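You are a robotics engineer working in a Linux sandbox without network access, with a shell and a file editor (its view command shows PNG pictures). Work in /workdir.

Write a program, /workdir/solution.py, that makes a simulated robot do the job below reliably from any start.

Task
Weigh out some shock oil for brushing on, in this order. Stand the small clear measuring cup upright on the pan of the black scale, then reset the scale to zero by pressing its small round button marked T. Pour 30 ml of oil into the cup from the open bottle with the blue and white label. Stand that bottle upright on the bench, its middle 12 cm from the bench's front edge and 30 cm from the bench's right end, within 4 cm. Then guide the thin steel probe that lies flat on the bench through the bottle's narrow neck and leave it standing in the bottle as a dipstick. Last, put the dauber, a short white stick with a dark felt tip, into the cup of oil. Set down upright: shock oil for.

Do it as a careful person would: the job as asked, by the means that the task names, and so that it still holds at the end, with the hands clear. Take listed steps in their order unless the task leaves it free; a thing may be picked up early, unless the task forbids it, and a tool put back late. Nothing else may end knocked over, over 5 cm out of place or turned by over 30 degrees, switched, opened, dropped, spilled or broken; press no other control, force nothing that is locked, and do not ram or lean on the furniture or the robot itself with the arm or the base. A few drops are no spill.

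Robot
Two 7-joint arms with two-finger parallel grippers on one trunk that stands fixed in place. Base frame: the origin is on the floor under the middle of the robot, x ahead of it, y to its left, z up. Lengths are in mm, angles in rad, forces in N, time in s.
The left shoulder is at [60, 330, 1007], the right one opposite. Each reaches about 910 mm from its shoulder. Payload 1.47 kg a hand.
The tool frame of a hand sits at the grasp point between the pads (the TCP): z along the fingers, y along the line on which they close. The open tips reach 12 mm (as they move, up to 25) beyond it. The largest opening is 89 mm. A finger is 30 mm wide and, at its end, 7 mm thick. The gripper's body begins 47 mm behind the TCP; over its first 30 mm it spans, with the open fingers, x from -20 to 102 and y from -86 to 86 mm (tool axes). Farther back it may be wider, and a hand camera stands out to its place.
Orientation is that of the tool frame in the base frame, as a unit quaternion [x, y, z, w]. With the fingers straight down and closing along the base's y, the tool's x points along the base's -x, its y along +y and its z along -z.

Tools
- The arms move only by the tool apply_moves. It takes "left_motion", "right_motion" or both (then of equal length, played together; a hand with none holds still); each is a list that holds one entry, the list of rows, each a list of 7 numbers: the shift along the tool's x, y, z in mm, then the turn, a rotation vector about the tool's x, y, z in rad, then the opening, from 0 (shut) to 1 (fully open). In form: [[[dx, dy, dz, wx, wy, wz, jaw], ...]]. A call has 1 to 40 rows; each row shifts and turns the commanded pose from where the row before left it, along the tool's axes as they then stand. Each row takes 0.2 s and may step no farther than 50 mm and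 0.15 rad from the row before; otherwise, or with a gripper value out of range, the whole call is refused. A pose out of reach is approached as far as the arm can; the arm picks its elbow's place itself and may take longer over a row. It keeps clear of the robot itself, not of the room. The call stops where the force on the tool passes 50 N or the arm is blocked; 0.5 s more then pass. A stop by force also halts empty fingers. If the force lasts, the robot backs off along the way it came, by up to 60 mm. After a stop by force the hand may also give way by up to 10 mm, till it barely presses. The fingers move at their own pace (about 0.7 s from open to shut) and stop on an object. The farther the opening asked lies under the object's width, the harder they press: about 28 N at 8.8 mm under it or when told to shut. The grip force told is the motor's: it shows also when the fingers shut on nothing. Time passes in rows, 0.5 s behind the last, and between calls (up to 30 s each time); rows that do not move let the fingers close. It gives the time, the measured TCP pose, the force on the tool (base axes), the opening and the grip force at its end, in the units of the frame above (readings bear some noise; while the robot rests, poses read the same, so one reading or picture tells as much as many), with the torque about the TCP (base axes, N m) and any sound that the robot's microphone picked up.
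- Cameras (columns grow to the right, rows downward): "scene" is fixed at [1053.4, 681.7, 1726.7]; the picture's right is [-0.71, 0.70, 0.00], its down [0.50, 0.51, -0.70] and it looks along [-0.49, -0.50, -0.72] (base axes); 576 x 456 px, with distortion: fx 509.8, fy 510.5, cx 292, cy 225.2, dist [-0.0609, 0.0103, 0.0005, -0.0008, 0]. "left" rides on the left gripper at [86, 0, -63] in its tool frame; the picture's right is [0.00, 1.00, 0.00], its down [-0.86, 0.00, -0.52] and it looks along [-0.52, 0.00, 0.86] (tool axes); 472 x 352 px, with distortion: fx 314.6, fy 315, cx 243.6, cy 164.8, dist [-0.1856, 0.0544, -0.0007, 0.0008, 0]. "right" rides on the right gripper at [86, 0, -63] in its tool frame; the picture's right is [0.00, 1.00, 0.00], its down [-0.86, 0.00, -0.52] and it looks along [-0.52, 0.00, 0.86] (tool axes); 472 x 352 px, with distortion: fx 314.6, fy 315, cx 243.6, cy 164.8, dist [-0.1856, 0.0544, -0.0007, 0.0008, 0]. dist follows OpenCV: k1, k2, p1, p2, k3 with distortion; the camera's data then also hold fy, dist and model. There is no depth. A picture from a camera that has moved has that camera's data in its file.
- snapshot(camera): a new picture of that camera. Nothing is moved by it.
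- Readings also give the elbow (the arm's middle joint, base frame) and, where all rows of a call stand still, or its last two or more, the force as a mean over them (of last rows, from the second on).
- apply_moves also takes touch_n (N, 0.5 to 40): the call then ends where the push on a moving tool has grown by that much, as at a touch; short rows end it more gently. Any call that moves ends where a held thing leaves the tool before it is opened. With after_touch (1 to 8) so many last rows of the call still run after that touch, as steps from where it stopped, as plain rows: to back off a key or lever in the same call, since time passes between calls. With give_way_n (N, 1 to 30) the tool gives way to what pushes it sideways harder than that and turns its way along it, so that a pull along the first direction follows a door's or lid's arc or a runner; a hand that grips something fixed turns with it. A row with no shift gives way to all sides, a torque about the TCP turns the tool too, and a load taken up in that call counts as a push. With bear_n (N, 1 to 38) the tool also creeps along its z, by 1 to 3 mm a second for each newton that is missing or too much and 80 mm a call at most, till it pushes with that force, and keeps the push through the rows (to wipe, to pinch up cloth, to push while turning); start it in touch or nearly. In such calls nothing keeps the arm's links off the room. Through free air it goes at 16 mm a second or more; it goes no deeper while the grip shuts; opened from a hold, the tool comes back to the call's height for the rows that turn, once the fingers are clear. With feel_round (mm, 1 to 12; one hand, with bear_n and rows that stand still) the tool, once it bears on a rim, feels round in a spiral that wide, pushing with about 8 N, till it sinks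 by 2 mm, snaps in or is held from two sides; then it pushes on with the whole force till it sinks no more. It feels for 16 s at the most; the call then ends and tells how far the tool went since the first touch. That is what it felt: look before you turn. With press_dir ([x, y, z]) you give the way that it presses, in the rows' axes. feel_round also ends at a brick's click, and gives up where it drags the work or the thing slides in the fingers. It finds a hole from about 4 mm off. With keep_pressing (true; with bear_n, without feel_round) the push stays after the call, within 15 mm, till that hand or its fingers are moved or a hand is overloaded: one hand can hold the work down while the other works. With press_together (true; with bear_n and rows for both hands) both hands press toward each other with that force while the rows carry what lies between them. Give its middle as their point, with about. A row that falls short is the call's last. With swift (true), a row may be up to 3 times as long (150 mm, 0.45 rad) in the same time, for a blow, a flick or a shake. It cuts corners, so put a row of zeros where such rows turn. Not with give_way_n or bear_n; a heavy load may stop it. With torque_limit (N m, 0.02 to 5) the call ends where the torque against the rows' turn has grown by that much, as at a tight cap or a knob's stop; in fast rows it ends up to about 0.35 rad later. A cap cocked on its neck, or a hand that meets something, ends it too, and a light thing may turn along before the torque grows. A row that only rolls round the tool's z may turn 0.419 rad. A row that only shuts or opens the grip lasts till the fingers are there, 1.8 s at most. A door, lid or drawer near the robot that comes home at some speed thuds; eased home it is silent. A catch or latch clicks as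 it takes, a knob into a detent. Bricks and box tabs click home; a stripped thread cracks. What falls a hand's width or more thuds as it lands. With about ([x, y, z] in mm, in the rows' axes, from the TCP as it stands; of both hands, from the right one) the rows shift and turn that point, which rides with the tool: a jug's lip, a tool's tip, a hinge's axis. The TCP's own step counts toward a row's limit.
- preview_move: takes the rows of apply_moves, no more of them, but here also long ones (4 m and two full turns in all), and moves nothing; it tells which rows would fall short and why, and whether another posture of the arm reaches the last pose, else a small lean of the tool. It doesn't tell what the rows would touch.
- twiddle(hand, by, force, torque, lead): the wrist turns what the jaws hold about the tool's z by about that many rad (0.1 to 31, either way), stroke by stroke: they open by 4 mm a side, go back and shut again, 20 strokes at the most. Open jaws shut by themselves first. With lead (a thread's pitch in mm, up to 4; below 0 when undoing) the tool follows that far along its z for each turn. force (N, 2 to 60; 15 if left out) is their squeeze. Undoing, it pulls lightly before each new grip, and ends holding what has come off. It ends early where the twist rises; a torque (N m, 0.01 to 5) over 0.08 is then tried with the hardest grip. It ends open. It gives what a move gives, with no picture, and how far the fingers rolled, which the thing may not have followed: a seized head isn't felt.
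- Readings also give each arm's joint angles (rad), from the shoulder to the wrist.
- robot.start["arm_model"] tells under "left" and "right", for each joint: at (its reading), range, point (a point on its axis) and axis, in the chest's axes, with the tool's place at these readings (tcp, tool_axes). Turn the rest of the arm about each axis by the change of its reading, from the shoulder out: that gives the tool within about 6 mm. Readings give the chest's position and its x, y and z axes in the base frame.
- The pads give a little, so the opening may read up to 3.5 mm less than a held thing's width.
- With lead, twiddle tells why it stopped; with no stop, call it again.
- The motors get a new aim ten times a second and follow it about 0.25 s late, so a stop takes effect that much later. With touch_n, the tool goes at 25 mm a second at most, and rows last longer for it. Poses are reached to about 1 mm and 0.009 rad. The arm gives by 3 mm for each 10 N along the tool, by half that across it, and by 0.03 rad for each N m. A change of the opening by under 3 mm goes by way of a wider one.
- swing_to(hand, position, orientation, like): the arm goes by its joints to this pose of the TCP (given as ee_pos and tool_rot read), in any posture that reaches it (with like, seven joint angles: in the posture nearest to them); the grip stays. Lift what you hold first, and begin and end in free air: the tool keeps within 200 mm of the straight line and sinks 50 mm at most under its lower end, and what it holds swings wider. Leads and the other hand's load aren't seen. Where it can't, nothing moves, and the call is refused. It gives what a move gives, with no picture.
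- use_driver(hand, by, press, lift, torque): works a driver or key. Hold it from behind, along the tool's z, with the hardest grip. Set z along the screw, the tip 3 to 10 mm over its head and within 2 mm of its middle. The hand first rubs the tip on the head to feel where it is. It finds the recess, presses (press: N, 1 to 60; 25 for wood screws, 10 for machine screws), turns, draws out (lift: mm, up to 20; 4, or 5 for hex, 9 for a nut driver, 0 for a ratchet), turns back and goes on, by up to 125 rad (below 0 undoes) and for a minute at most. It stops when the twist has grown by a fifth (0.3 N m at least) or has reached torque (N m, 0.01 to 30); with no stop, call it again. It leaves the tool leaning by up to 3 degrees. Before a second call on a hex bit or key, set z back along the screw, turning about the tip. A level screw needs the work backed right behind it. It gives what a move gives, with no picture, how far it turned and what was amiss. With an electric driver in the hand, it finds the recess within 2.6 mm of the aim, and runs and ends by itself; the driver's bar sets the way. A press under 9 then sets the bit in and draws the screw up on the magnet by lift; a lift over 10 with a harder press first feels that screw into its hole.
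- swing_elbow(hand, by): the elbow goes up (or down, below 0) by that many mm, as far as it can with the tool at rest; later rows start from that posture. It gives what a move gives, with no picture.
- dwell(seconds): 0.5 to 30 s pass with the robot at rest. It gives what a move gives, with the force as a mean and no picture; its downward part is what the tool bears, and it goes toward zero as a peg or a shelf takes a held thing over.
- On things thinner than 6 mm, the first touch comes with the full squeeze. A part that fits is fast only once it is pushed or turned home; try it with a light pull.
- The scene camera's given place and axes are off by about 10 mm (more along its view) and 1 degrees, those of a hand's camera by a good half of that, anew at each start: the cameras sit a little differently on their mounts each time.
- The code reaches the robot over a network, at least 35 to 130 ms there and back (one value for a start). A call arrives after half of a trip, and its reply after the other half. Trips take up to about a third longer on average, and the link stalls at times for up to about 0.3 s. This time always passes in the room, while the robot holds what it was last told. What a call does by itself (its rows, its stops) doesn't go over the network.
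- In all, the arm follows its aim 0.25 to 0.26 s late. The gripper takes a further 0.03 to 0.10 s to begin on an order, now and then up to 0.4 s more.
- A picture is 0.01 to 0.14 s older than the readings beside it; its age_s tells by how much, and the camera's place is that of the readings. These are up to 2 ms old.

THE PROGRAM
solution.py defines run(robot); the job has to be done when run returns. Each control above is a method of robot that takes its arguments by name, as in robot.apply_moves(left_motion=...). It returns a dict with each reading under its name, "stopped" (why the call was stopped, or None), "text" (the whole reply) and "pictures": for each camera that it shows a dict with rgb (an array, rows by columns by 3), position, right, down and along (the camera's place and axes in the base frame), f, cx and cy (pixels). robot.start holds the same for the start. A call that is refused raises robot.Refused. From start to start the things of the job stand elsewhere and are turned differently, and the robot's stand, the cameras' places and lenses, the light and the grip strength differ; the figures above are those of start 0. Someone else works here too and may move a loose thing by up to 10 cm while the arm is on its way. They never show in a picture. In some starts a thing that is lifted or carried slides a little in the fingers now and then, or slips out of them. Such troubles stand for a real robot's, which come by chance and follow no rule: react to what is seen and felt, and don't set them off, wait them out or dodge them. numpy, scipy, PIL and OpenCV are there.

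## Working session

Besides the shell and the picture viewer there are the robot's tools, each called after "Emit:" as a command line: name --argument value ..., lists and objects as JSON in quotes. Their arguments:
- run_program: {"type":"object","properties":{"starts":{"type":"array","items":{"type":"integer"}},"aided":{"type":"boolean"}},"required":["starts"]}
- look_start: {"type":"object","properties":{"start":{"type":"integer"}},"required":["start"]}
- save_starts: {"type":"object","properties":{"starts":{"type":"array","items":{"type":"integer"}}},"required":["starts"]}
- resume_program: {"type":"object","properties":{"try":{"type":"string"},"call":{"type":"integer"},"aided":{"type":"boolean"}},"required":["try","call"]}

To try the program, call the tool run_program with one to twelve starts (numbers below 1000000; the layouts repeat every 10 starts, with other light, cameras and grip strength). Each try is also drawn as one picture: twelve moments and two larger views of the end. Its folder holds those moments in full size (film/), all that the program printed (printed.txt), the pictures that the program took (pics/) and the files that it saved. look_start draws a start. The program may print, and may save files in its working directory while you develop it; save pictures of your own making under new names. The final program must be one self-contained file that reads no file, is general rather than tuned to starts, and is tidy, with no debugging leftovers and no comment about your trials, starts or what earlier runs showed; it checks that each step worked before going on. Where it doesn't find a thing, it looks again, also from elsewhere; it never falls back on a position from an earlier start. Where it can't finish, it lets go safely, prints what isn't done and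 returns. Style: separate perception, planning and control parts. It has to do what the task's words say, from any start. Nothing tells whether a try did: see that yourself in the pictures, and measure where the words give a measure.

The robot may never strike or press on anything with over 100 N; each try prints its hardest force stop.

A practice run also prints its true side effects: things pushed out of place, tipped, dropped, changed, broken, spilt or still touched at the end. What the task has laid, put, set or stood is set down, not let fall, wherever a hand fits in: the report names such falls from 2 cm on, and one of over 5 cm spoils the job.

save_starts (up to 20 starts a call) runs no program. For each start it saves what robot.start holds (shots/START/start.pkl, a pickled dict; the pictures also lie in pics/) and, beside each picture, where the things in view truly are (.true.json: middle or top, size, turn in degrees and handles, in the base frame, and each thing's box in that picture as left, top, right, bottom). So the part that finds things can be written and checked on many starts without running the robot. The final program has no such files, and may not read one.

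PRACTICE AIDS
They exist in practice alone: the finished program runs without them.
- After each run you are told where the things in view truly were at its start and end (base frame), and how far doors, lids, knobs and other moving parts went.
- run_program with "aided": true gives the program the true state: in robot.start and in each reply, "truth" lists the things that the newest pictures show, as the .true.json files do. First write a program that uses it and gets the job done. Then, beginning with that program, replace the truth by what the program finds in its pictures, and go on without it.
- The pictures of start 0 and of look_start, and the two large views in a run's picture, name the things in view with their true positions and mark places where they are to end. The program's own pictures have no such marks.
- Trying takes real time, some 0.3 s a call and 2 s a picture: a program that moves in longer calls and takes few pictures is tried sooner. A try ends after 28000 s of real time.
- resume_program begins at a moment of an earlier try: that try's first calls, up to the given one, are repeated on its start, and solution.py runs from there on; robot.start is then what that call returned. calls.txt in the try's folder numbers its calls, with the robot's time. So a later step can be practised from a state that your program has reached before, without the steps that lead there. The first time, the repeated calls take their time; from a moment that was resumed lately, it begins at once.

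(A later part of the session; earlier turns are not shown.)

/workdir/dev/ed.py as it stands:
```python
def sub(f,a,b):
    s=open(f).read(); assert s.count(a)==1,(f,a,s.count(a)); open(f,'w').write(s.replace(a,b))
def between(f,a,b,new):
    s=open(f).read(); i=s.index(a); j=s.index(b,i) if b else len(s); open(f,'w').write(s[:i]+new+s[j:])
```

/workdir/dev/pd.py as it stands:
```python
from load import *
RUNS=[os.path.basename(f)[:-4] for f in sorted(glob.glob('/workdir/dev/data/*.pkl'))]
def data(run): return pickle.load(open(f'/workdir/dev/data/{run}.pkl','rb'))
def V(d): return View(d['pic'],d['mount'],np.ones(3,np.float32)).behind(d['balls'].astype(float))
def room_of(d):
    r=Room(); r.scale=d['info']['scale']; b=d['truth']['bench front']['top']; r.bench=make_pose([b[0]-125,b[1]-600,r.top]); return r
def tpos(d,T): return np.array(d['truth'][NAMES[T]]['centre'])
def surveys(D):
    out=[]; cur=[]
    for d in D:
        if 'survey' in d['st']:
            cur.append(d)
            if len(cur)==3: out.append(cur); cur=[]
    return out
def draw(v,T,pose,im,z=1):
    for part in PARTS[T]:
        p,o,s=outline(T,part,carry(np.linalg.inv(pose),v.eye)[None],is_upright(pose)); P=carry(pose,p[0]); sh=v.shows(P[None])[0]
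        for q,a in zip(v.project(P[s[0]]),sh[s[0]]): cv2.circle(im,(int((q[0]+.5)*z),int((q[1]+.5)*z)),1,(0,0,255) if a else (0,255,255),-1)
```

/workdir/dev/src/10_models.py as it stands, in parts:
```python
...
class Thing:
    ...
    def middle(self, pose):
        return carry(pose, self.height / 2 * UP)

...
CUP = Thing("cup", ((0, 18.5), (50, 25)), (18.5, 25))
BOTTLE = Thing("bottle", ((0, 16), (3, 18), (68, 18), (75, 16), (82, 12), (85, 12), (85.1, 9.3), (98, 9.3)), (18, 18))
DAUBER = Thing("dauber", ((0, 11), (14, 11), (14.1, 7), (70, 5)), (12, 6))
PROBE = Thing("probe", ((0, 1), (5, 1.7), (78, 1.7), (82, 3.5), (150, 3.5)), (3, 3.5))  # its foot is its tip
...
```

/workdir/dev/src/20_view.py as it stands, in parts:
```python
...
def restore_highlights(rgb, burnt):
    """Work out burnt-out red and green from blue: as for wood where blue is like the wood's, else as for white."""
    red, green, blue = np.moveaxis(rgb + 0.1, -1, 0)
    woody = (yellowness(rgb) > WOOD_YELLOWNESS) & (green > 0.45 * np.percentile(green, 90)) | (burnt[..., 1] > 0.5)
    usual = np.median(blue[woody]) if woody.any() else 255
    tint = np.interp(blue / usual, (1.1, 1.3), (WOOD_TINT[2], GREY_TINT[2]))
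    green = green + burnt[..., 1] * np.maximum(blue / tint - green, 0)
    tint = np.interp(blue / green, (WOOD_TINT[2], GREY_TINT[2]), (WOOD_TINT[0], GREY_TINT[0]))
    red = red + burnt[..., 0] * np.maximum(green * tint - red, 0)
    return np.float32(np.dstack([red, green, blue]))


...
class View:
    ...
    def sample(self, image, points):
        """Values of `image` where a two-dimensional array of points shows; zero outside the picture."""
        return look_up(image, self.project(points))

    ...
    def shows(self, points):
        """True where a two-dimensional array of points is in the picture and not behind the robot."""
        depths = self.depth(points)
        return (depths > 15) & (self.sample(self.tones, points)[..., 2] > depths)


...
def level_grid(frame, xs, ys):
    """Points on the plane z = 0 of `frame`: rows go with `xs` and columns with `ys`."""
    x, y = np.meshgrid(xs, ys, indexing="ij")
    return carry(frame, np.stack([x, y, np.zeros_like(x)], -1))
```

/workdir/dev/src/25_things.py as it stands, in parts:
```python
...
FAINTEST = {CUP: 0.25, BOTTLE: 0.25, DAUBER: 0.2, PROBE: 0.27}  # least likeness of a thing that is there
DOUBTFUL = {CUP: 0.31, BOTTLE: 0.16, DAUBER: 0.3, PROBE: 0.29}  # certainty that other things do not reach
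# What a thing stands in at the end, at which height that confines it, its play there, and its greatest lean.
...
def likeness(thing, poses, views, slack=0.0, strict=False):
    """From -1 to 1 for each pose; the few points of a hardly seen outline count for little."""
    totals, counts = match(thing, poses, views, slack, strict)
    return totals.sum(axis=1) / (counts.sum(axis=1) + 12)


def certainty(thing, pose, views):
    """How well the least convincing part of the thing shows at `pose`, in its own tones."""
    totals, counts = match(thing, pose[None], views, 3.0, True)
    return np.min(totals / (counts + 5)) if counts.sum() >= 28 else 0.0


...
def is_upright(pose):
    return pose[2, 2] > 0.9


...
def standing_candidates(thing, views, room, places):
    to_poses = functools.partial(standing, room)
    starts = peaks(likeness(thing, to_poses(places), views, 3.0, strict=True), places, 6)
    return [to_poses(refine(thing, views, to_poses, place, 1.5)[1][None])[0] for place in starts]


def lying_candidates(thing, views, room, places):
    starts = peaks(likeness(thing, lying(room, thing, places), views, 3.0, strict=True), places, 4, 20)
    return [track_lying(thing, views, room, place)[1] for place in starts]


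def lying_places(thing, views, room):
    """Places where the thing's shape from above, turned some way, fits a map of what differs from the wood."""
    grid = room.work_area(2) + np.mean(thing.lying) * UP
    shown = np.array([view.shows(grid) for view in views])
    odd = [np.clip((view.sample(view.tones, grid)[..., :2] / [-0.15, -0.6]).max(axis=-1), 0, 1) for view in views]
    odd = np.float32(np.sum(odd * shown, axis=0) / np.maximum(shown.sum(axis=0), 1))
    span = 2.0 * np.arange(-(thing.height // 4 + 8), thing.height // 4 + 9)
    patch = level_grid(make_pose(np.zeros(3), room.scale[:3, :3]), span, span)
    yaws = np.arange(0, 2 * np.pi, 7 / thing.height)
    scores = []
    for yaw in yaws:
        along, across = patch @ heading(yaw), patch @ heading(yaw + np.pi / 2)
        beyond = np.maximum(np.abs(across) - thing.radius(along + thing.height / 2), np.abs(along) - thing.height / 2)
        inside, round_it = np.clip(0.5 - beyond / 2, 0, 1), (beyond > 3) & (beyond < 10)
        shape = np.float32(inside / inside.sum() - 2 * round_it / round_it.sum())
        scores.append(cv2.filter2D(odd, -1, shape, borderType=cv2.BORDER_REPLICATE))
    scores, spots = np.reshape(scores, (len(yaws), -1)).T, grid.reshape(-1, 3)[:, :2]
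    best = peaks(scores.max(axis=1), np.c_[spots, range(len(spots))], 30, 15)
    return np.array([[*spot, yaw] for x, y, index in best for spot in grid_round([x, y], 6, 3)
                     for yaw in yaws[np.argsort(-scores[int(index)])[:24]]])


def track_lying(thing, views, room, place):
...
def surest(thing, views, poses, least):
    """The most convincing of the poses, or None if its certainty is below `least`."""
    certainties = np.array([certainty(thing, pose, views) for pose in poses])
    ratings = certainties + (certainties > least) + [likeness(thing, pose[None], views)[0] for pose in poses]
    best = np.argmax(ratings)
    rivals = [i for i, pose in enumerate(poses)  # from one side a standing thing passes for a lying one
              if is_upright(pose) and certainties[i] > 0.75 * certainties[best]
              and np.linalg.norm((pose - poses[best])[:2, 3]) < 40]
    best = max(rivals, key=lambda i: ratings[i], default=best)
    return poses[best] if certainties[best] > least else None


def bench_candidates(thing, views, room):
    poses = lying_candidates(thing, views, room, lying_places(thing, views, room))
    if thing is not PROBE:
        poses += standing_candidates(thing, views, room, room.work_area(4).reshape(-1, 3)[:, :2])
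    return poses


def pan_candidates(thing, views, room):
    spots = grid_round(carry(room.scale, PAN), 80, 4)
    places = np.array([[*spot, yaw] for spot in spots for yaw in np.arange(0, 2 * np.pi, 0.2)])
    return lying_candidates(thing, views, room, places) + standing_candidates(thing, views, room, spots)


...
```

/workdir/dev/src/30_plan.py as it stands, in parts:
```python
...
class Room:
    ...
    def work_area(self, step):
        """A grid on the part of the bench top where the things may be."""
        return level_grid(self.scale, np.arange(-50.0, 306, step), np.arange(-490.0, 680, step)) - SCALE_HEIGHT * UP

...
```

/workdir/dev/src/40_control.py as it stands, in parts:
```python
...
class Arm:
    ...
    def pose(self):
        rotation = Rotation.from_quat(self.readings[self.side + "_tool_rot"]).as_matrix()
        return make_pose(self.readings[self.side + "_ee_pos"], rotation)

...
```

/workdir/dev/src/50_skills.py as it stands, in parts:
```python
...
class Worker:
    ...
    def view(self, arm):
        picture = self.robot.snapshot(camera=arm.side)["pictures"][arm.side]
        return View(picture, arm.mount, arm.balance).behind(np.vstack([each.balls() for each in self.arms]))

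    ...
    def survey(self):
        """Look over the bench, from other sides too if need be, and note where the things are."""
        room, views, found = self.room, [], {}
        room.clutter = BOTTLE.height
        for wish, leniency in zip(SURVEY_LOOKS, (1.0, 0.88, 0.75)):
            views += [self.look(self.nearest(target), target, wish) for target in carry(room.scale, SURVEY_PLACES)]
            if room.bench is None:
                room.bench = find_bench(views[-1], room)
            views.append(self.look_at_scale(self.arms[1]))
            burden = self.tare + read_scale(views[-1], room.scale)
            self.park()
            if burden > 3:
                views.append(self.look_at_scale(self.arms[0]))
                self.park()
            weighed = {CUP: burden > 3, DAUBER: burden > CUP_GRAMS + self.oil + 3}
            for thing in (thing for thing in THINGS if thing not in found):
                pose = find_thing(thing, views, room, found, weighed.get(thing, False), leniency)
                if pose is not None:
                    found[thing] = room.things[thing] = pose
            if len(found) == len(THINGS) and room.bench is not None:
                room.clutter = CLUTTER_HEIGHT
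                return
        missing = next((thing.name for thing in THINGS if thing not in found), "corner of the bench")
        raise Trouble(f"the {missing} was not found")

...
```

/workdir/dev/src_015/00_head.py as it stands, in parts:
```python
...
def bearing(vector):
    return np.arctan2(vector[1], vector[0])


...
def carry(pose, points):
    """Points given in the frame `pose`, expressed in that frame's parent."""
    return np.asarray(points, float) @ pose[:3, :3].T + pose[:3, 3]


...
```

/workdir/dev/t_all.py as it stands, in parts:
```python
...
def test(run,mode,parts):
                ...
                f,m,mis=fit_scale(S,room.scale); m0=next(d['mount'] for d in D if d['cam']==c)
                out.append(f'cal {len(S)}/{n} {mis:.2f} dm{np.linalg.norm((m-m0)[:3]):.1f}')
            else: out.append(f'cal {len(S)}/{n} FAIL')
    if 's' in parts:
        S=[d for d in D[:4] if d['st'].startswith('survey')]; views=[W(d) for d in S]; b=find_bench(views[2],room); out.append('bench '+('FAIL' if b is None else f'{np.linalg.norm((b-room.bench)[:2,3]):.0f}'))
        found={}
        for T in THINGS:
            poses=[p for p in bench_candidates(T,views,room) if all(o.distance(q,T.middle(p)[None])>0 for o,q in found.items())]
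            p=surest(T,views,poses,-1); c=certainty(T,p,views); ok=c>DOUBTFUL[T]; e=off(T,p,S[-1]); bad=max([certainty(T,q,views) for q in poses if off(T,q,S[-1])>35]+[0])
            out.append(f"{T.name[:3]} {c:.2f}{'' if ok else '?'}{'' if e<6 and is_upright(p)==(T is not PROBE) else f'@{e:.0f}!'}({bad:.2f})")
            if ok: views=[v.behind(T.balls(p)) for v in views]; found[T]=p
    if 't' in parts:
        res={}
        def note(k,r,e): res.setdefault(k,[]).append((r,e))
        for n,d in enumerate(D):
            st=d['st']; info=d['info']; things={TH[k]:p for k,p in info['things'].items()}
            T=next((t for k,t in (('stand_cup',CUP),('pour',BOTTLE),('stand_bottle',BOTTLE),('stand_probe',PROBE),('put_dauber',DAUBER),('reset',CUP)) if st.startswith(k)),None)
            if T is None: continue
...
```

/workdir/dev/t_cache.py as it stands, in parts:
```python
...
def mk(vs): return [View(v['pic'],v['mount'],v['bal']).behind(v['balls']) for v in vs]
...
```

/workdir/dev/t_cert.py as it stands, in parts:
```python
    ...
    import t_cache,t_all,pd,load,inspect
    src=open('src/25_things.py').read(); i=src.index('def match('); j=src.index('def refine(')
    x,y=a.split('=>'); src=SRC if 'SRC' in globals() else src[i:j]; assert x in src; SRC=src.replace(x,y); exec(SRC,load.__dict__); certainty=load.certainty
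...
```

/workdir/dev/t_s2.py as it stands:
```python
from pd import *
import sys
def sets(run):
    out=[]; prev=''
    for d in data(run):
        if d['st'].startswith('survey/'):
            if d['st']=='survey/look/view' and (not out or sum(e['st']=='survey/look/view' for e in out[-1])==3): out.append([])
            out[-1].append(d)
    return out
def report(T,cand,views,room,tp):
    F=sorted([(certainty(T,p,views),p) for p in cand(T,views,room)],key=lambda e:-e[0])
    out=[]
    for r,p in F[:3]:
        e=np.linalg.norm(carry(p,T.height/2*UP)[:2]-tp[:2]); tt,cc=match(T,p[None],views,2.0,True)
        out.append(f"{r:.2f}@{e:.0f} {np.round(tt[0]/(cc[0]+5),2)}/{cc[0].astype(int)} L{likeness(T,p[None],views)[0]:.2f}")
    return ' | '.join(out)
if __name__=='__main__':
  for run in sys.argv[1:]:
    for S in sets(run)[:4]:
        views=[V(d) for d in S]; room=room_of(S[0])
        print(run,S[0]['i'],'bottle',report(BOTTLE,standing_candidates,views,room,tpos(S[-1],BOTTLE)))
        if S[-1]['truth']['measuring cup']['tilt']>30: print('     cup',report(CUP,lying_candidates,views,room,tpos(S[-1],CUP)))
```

View /workdir/tmp/m.png

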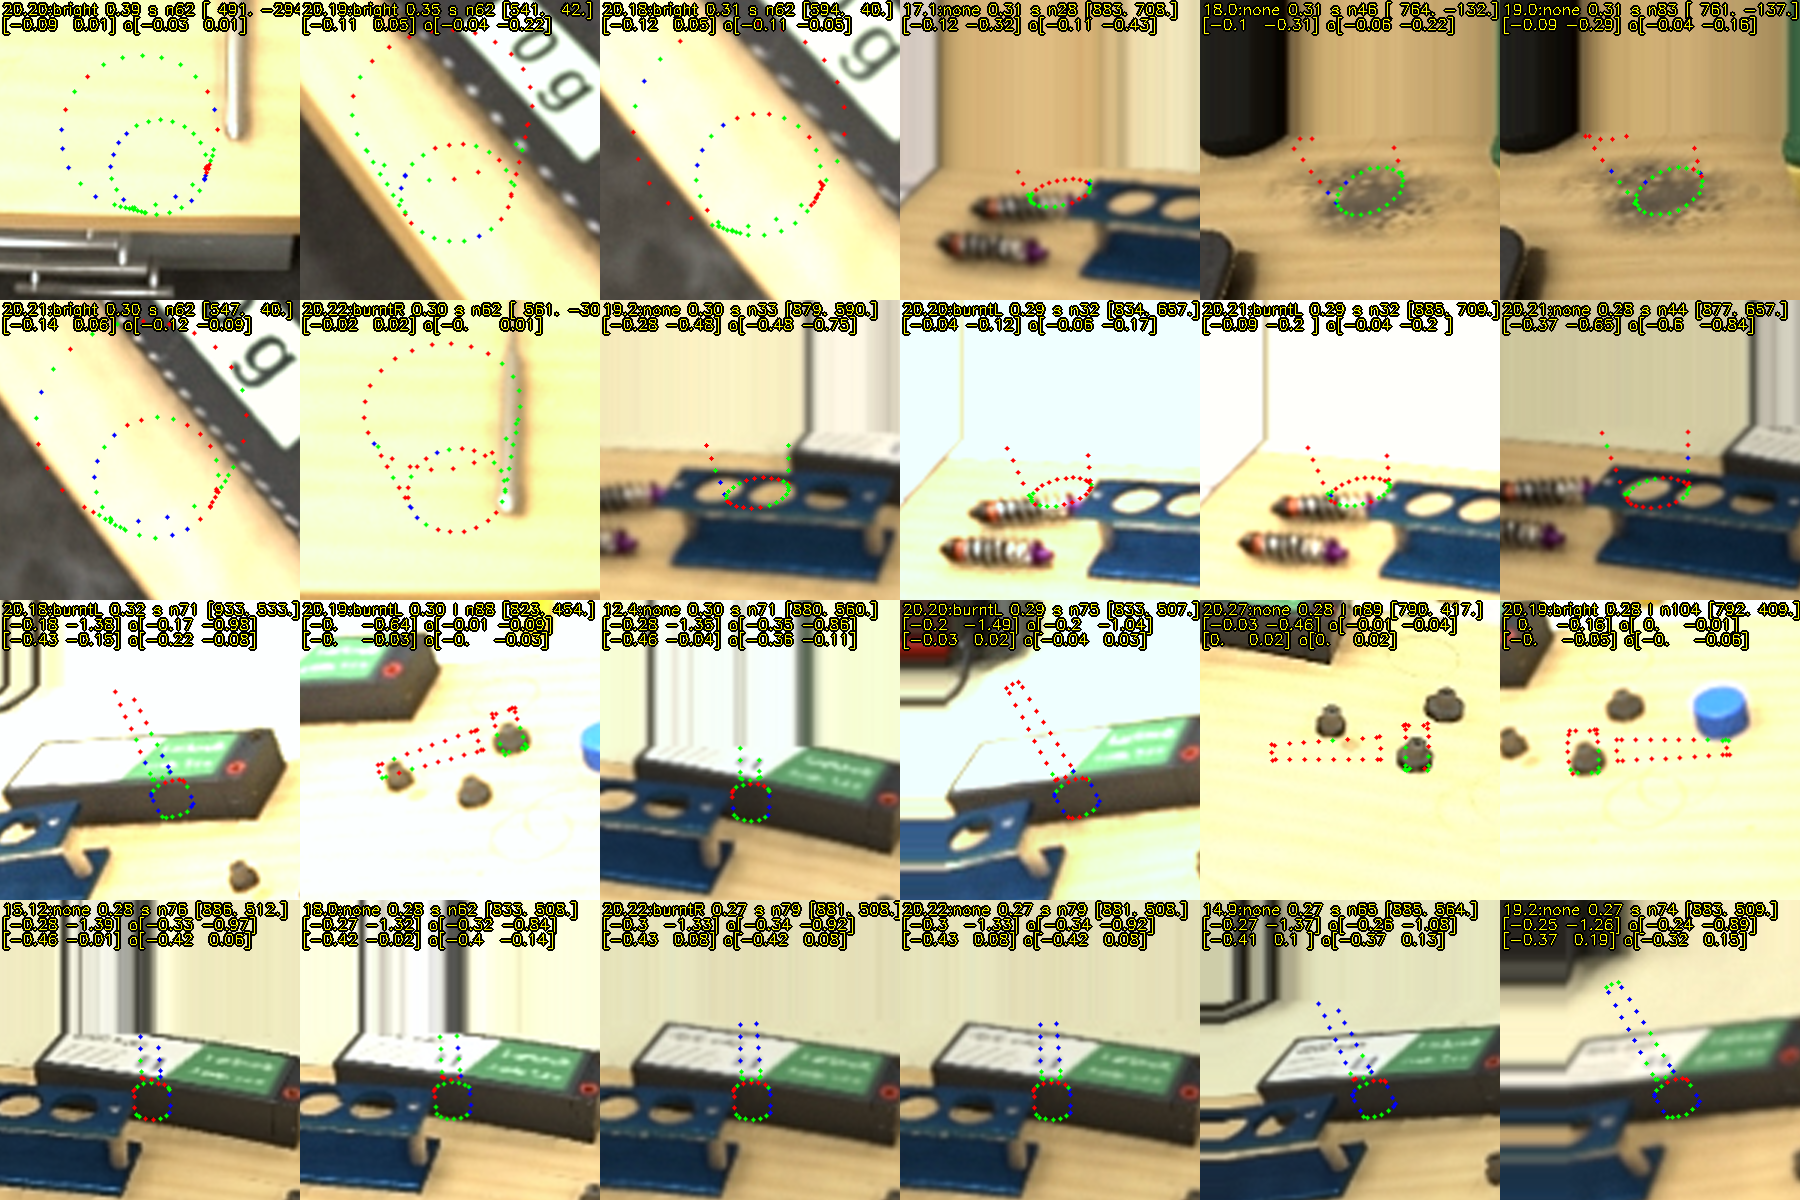

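```bash
cd /workdir/dev; sed -i 's/(1.1, 1.3), (WOOD_TINT/(1.2, 1.4), (WOOD_TINT/' src/20_view.py; export OMP_NUM_THREADS=1 OPENBLAS_NUM_THREADS=1; python t_cert.py "np.min(totals / (counts + 5)) if counts.sum() >= 28 else 0.0=>np.min(totals / (counts + 3)) * counts.sum() / (counts.sum() + 15)" | head -8;  python t_cert.py "np.min(totals / (counts + 5)) if counts.sum() >= 28 else 0.0=>np.min(totals / (counts + 3)) * counts.sum() / (counts.sum() + 15)" "contrast, -0.1 + (part.glare + 0.1)=>np.minimum(contrast,0.5), -0.1 + (part.glare + 0.1)"
```

```text
bottle med 0.4 LOW 18.0:none:1=0.27 20.19:burntL:0=0.34 20.20:burntL:0=0.34 20.20:blur:0=0.34 17.1:none:0=0.35 
    FALSE 20.20:burntL:0=0.10 20.20:none:0=0.10 20.20:bright:0=0.08 20.20:blur:0=0.05 WRONG 15.12:none:1=0.00
cup med 0.43 LOW 20.21:burntL:0=0.31 20.20:burntL:0=0.32 20.22:none:0=0.36 20.22:grain:0=0.36 20.18:burntL:0=0.37 
    FALSE 19.0:none:0=0.27 20.21:bright:0=0.26 14.9:none:0=0.25 18.0:none:1=0.24 WRONG
dauber med 0.36 LOW 14.9:none:0=0.16 20.18:burntL:0=0.27 20.19:burntL:0=0.29 20.20:burntL:0=0.30 20.21:burntL:0=0.31 
    FALSE 20.19:burntL:0=0.27 12.4:none:0=0.26 20.27:none:0=0.26 20.18:burntL:0=0.26 WRONG
probe med 0.37 LOW 20.21:bright:0=0.34 20.22:burntR:0=0.34 17.3:none:0=0.34 12.5:none:0=0.35 20.20:bright:0=0.35 
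    FALSE 12.16:none:0=0.00 12.4:none:0=0.00 12.5:none:0=0.00 12.7:none:0=0.00 WRONG 15.12:none:1=0.45
bottle med 0.28 LOW 18.0:none:1=0.19 17.1:none:0=0.25 20.20:blur:0=0.25 12.4:none:0=0.26 20.20:none:0=0.26 
    FALSE 20.20:burntL:0=0.07 20.20:none:0=0.07 20.20:bright:0=0.06 20.20:blur:0=0.04 WRONG 15.12:none:1=0.00
cup med 0.35 LOW 20.20:burntL:0=0.27 20.21:burntL:0=0.28 20.22:none:0=0.31 20.22:grain:0=0.31 20.18:burntL:0=0.32 
    FALSE 19.0:none:0=0.24 18.0:none:1=0.22 20.21:bright:0=0.20 20.20:blur:0=0.19 WRONG
dauber med 0.27 LOW 14.9:none:0=0.10 20.19:bright:0=0.22 12.7:none:0=0.23 20.22:none:0=0.23 12.4:none:0=0.23 
    FALSE 20.27:none:0=0.19 20.20:none:0=0.19 17.3:none:0=0.19 20.20:blur:0=0.19 WRONG
probe med 0.31 LOW 12.5:none:0=0.28 20.21:bright:0=0.28 20.22:burntR:0=0.30 17.3:none:0=0.30 20.27:none:0=0.30 
    FALSE 12.16:none:0=0.00 12.4:none:0=0.00 12.5:none:0=0.00 12.7:none:0=0.00 WRONG
```

```bash
cd /workdir/dev; python - <<'EOF'
from ed import *
f='src/25_things.py'
sub(f,"    return np.min(totals / (counts + 5)) if counts.sum() >= 28 else 0.0\n","    return np.min(totals / (counts + 3)) * counts.sum() / (counts.sum() + 15)\n")
sub(f,"DOUBTFUL = {CUP: 0.31, BOTTLE: 0.16, DAUBER: 0.3, PROBE: 0.29}","DOUBTFUL = {CUP: 0.33, BOTTLE: 0.19, DAUBER: 0.31, PROBE: 0.29}")
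sub('src/50_skills.py',"(1.0, 0.88, 0.75)","(1.0, 0.9, 0.8)")
EOF
cat > /tmp/x.py <<'EOF'
from t_cache import *
for f in ['15.12:none:1','19.0:none:0','20.20:none:0','12.16:none:0']:
    vs,out=pickle.load(open(f'/workdir/tmp/cache/{f}.pkl','rb')); views=mk(vs); o=out['probe']
    for p in o['poses']: print(f,PROBE.middle(p)-o['tp'],round(np.degrees(bearing(p[:3,2]))),round(certainty(PROBE,p,views),2),likeness(PROBE,p[None],views))
EOF
PYTHONPATH=. python /tmp/x.py
```

```text
Traceback (most recent call last):
  File "/tmp/x.py", line 1, in <module>
    from t_cache import *
  File "/workdir/dev/t_cache.py", line 1, in <module>
    from t_all import *
  File "/workdir/dev/t_all.py", line 1, in <module>
    from pd import *
  File "/workdir/dev/pd.py", line 1, in <module>
    from load import *
  File "/workdir/dev/load.py", line 2, in <module>
    for _f in sorted(glob.glob('/workdir/dev/src/*.py')): exec(compile(open(_f).read(),_f,'exec'))
                                                          ~~~~^^^^^^^^^^^^^^^^^^^^^^^^^^^^^^^^^^^^
  File "/workdir/dev/src/00_head.py", line 12, in <module>
    import cv2
ModuleNotFoundError: No module named 'cv2'
```

```bash
cd /workdir/dev; cp /tmp/x.py t_x.py; python t_x.py
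```

```text
15.12:none:1 [-3.86  0.87  0.92] -180 0.37 [0.47]
15.12:none:1 [-7.11  1.25  0.92] 0 0.45 [0.4]
15.12:none:1 [0.76 1.24 0.92] 180 0.38 [0.44]
15.12:none:1 [-29.61   1.63   0.92] 0 0.32 [0.36]
19.0:none:0 [0.22 0.95 0.46] -180 0.36 [0.45]
19.0:none:0 [-4.15  0.22  0.46] 1 0.36 [0.38]
19.0:none:0 [2.97 1.3  0.46] -180 0.38 [0.42]
19.0:none:0 [-36.53   1.37   0.46] 0 0.25 [0.31]
20.20:none:0 [-2.76 -0.23  0.33] -180 0.36 [0.46]
20.20:none:0 [-8.26 -0.62  0.33] 0 0.37 [0.39]
20.20:none:0 [ 8.24 -0.22  0.33] -180 0.34 [0.39]
20.20:none:0 [-40.26  -1.     0.33] 0 0.21 [0.33]
12.16:none:0 [-1.83  0.7   0.16] 180 0.35 [0.41]
12.16:none:0 [-3.58 -0.03  0.16] 1 0.35 [0.38]
12.16:none:0 [3.55 0.67 0.16] 180 0.33 [0.38]
12.16:none:0 [-36.08   1.11   0.16] -1 0.24 [0.3]
```

```bash
cd /workdir/dev; cat > t_x.py <<'EOF'
from t_cache import *
def ev(f):
    vs,out=pickle.load(open(f,'rb')); views=mk(vs); o=out['probe']
    good=[p for p in o['poses'] if p[0,2]<0]; bad=[p for p in o['poses'] if p[0,2]>0]
    L=lambda p:likeness(PROBE,p[None],views)[0]
    if not good or not bad: return os.path.basename(f),len(good),len(bad)
    g,b=max(good,key=L),max(bad,key=L)
    def mass(p):
        h=np.linspace(10,140,28); grid=carry(p,np.stack(np.broadcast_arrays(0.,np.linspace(-4.5,4.5,10)[None],h[:,None]),-1)); m=0
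        for v in views: m=m+v.shows(grid)*np.clip((v.sample(v.tones,grid)[...,:2]/[-0.15,-0.6]).max(-1),0,1)
        return m[16:].mean()/m[:12].mean()
    return os.path.basename(f),round(L(g)-L(b),2),round(mass(g),2),round(mass(b),2),round(np.linalg.norm(PROBE.middle(g)-o['tp']))
with Pool(2) as P: R=P.map(ev,sorted(glob.glob('/workdir/tmp/cache/*.pkl')))
R=[r for r in R if len(r)==5 or print(r)]
print('likeness margin',sorted([r[1] for r in R])); print('mass good',sorted(round(float(r[2]),2) for r in R)[:8],'flipped',sorted(round(float(r[3]),2) for r in R)[-8:],'err',max(r[4] for r in R))
EOF
python t_x.py | sed 's/np.float64//g; s/[()]//g'
```

```text
likeness margin [0.02, 0.02, 0.02, 0.03, 0.04, 0.04, 0.04, 0.04, 0.04, 0.04, 0.04, 0.04, 0.04, 0.04, 0.05, 0.05, 0.05, 0.06, 0.06, 0.07, 0.07, 0.07, 0.07, 0.07, 0.08, 0.08, 0.08, 0.08, 0.08, 0.08, 0.08, 0.09, 0.1, 0.14]
mass good [1.38, 1.39, 1.4, 1.43, 1.45, 1.45, 1.48, 1.53] flipped [0.71, 0.73, 0.74, 0.82, 0.86, 1.0, 1.02, 1.47] err 4
```

```bash
cd /workdir/dev; python - <<'EOF'
from ed import *
f='src/25_things.py'
sub(f,'''    ratings = certainties + (certainties > least) + [likeness''','''    ratings = (certainties > least) + 0.5 * certainties + [likeness''')
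sub(f,'''    shown = np.array([view.shows(grid) for view in views])
    odd = [np.clip((view.sample(view.tones, grid)[..., :2] / [-0.15, -0.6]).max(axis=-1), 0, 1) for view in views]
    odd = np.float32(np.sum(odd * shown, axis=0) / np.maximum(shown.sum(axis=0), 1))
''','''    odd = oddness(grid, views)
''')
sub(f,'''def lying_places(''','''def oddness(grid, views):
    """From 0 to 1 for each point: how much greyer or darker than the wood it shows."""
    shown = np.array([view.shows(grid) for view in views])
    odd = [np.clip((view.sample(view.tones, grid)[..., :2] / [-0.15, -0.6]).max(axis=-1), 0, 1) for view in views]
    return np.float32(np.sum(odd * shown, axis=0) / np.maximum(shown.sum(axis=0), 1))


def lying_places(''')
between(f,'def bench_candidates','def pan_candidates','''def right_way_round(pose, views, room):
    """The lying probe's pose, turned end for end unless the half that is taken for its handle is the stouter one."""
    odd = oddness(level_grid(pose[:, [2, 1, 0, 3]], np.linspace(10, 140, 28), np.linspace(-4.5, 4.5, 10)), views)
    if odd[16:].mean() > 1.15 * odd[:12].mean():
        return pose
    return track_lying(PROBE, views, room, np.append(PROBE.middle(pose)[:2], bearing(-pose[:3, 2])))[1]


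def bench_candidates(thing, views, room):
    poses = lying_candidates(thing, views, room, lying_places(thing, views, room))
    if thing is PROBE:
        return [right_way_round(pose, views, room) for pose in poses]
    return poses + standing_candidates(thing, views, room, room.work_area(4).reshape(-1, 3)[:, :2])


''')
sub('t_all.py',"p=surest(T,views,poses,-1);","p=surest(T,views,poses,DOUBTFUL[T]); p=surest(T,views,poses,-1) if p is None else p;")
sub('t_all.py',"is_upright(p)==(T is not PROBE) else","is_upright(p)==(T is not PROBE) and (T is not PROBE or p[0,2]<0) else")
EOF
export OMP_NUM_THREADS=1 OPENBLAS_NUM_THREADS=1; time python t_all.py cst none,bright,burntL,burntR,warm+blur 20.19 20.22; python t_all.py s none 20.27 12.16 12.7 12.4; cat t_p.py | head -30
```

```text
20.19  none  cal 6/6 0.13 dm0.0  cal 6/6 0.12 dm0.0  bench 8  bot 0.42(0.00)  cup 0.46(0.20)  dau 0.34(0.20)  pro 0.38(0.23)  tcup 0.44/1  hcup 0.31/1  tcup* 0.39/3  tbot 0.37/2  hbot 0.20/3  tpro 0.39/3  hpro 0.51/1  tdau 0.29/1  hdau 0.29/1
20.22  none  cal 6/6 0.14 dm0.0  cal 6/6 0.16 dm0.1  bench 4  bot 0.43(0.00)  cup 0.36(0.18)  dau 0.33(0.24)  pro 0.37(0.00)  tcup 0.43/1  hcup 0.32/1  tcup* 0.39/3  tbot 0.37/1  hbot 0.24/8  tpro 0.40/3  hpro 0.55/2  tdau 0.22/0  hdau 0.34/2
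20.19  bright  cal 6/6 0.15 dm0.2  cal 6/6 0.21 dm1.0  bench 8  bot 0.37(0.00)  cup 0.42(0.22)  dau 0.32(0.25)  pro 0.35(0.00)  tcup 0.47/1  hcup 0.32/1  tcup* 0.39/3  tbot 0.37/2  hbot 0.21/3  tpro 0.40/3  hpro 0.51/1  tdau 0.29/1  hdau 0.29/1
20.22  bright  cal 6/6 0.15 dm0.1  cal 6/6 0.23 dm1.1  bench 4  bot 0.43(0.00)  cup 0.39(0.21)  dau 0.35(0.27)  pro 0.37(0.00)  tcup 0.44/1  hcup 0.32/1  tcup* 0.40/3  tbot 0.37/1  hbot 0.25/7  tpro 0.41/3  hpro 0.55/2  tdau 0.24/1  hdau 0.37/2
20.19  burntL  cal 6/6 0.16 dm0.5  cal 6/6 0.12 dm0.0  bench 8  bot 0.34(0.00)  cup 0.41(0.17)  dau 0.29?(0.25)  pro 0.38(0.23)  tcup 0.44/1  hcup 0.34/1  tcup* 0.39/3  tbot 0.38/2  hbot 0.18/3  tpro 0.39/3  hpro 0.52/1  tdau 0.32/1  hdau 0.29/1
20.22  burntL  cal 6/6 0.17 dm0.4  cal 6/6 0.16 dm0.1  bench 4  bot 0.39(0.00)  cup 0.31?(0.15)  dau 0.24?@270!(0.26)  pro 0.37(0.00)  tcup 0.40/1  hcup 0.33/1  tcup* 0.39/3  tbot 0.32/1  hbot 0.21/2  tpro 0.40/3  hpro 0.56/2  tdau 0.31/1  hdau 0.34/2
20.19  burntR  cal 6/6 0.13 dm0.0  cal 6/6 31.95 dm42.2  bench 8  bot 0.37(0.00)  cup 0.42(0.25)  dau 0.32(0.21)  pro 0.32(0.00)  tcup 0.44/1  hcup 0.31/1  tcup* 0.40/3  tbot 0.37/2  hbot 0.20/3  tpro 0.41/3  hpro 0.51/1  tdau 0.29/1  hdau 0.33/1
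20.22  burntR  cal 6/6 0.14 dm0.0  cal 6/6 32.86 dm87.3  bench 4  bot 0.43(0.00)  cup 0.39(0.23)  dau 0.38(0.25)  pro 0.34(0.00)  tcup 0.43/1  hcup 0.32/1  tcup* 0.39/3  tbot 0.37/1  hbot 0.24/8  tpro 0.41/3  hpro 0.55/2  tdau 0.22/0  hdau 0.31/1
20.19  warm+blur  cal 6/6 0.14 dm0.1  cal 6/6 0.16 dm0.1  bench 6  bot 0.39(0.01)  cup 0.43(0.19)  dau 0.33(0.19)  pro 0.34(0.00)  tcup 0.41/1  hcup 0.32/1  tcup* 0.35/3  tbot 0.35/2  hbot 0.15/3  tpro 0.37/3  hpro 0.46/1  tdau 0.27/1  hdau 0.28/1
20.22  warm+blur  cal 6/6 0.16 dm0.1  cal 6/6 0.18 dm0.1  bench 4  bot 0.39(0.00)  cup 0.37(0.18)  dau 0.33(0.21)  pro 0.30(0.00)  tcup 0.41/1  hcup 0.32/1  tcup* 0.36/3  tbot 0.36/1  hbot 0.23/3  tpro 0.37/2  hpro 0.50/2  tdau 0.20/1  hdau 0.25/1
12.16  none  bench 5  bot 0.44(0.00)  cup 0.42(0.16)  dau 0.40(0.24)  pro 0.35(0.24)
20.27  none  bench 4  bot 0.36(0.00)  cup 0.48(0.20)  dau 0.39(0.25)  pro 0.36(0.00)
12.7  none  bench 5  bot 0.40(0.04)  cup 0.50(0.19)  dau 0.32(0.33)  pro 0.39(0.00)
12.4  none  bench 8  bot 0.38(0.05)  cup 0.46(0.13)  dau 0.33(0.32)  pro 0.39(0.00)
from pd import *
import sys
def rate(T,views,room,tp):
    spots, th = grid_round(carry(room.scale, PAN), 80, 4), ON_PAN[T]
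    places = np.array([[*spot, yaw] for spot in spots for yaw in np.arange(0, 2 * np.pi, 0.2)])
    out=''
    for n,P in (('s',standing_candidates(th, views, room, spots)),('l',lying_candidates(th, views, room, places))):
        c,l,p=max([(certainty(th,p,views),likeness(th,p[None],views)[0],p) for p in P],key=lambda e:e[0]+e[1])
        out+=f" {n}{c:.2f}+{l:.2f}@{np.linalg.norm(carry(p,T.height/2*UP)[:2]-tp[:2]):.0f}"
    return ('T' if room.on_scale(tp) else 'F')+out
if __name__=='__main__':
  for run in sys.argv[1:]:
    D=[d for d in data(run) if 'look_at_scale' in d['st']]
    for d in D[:1]+D[3:4]+D[-1:]:
        v=V(d); room=room_of(d); tp=tpos(d,CUP); vs=v.behind(CUP.balls(make_pose(tp-25*UP)))
        print(run,d['i'],'cup',rate(CUP,[v],room,tp),'   dauber',rate(DAUBER,[vs],room,tpos(d,DAUBER)))
real	3m23.055s
user	6m24.508s
sys	0m8.441s
```

```bash
cd /workdir/dev; ls; wc -l src/*.py; cat mk.sh
```

```text
calls.py
cam0.py
data
dbg.py
e1.py
e2.py
e3.py
e4.py
e5.py
e6.py
e7.py
ed.py
lib0.py
load.py
mk.sh
mkdata.py
mont.py
pd.py
sh2.py
show.py
src
src_015
stub.py
swings.pkl
t_all.py
t_b.py
t_c.py
t_cache.py
t_cal.py
t_cert.py
t_cup.py
t_dig0.py
t_dig1.py
t_dig2.py
t_disp.py
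t_exp.py
t_f.py
t_false.py
t_g.py
t_h.py
t_h2.py
t_hand.py
t_in.py
t_kin.py
t_l3.py
t_ly.py
t_ly2.py
t_p.py
t_p2.py
t_plan.py
t_pour.py
t_pr.py
t_probe.py
t_prof.py
t_r.py
t_r2.py
t_r3.py
t_s1.py
t_s2.py
t_s3.py
t_s4.py
t_s5.py
t_s6.py
t_s7.py
t_s8.py
t_sc.py
t_seat.py
t_sw2.py
t_sw3.py
t_swing.py
t_th.py
t_th2.py
t_v.py
t_wb.py
t_x.py
   94 src/00_head.py
   88 src/10_models.py
  137 src/20_view.py
  101 src/22_scale.py
   79 src/23_digits.py
   34 src/24_bench.py
  317 src/25_things.py
  286 src/30_plan.py
  235 src/32_steps.py
  119 src/40_control.py
  256 src/50_skills.py
  191 src/60_job.py
 1937 total
#!/bin/bash
# mk.sh [drop steps...]
cd /workdir/dev; D=$(for a in "$@"; do printf '"%s",' $a; done)
cat src/*.py dbg.py | sed "s/^DROPS=\[\]/DROPS=[$D]/" > ../solution.py; python -m py_compile ../solution.py
```

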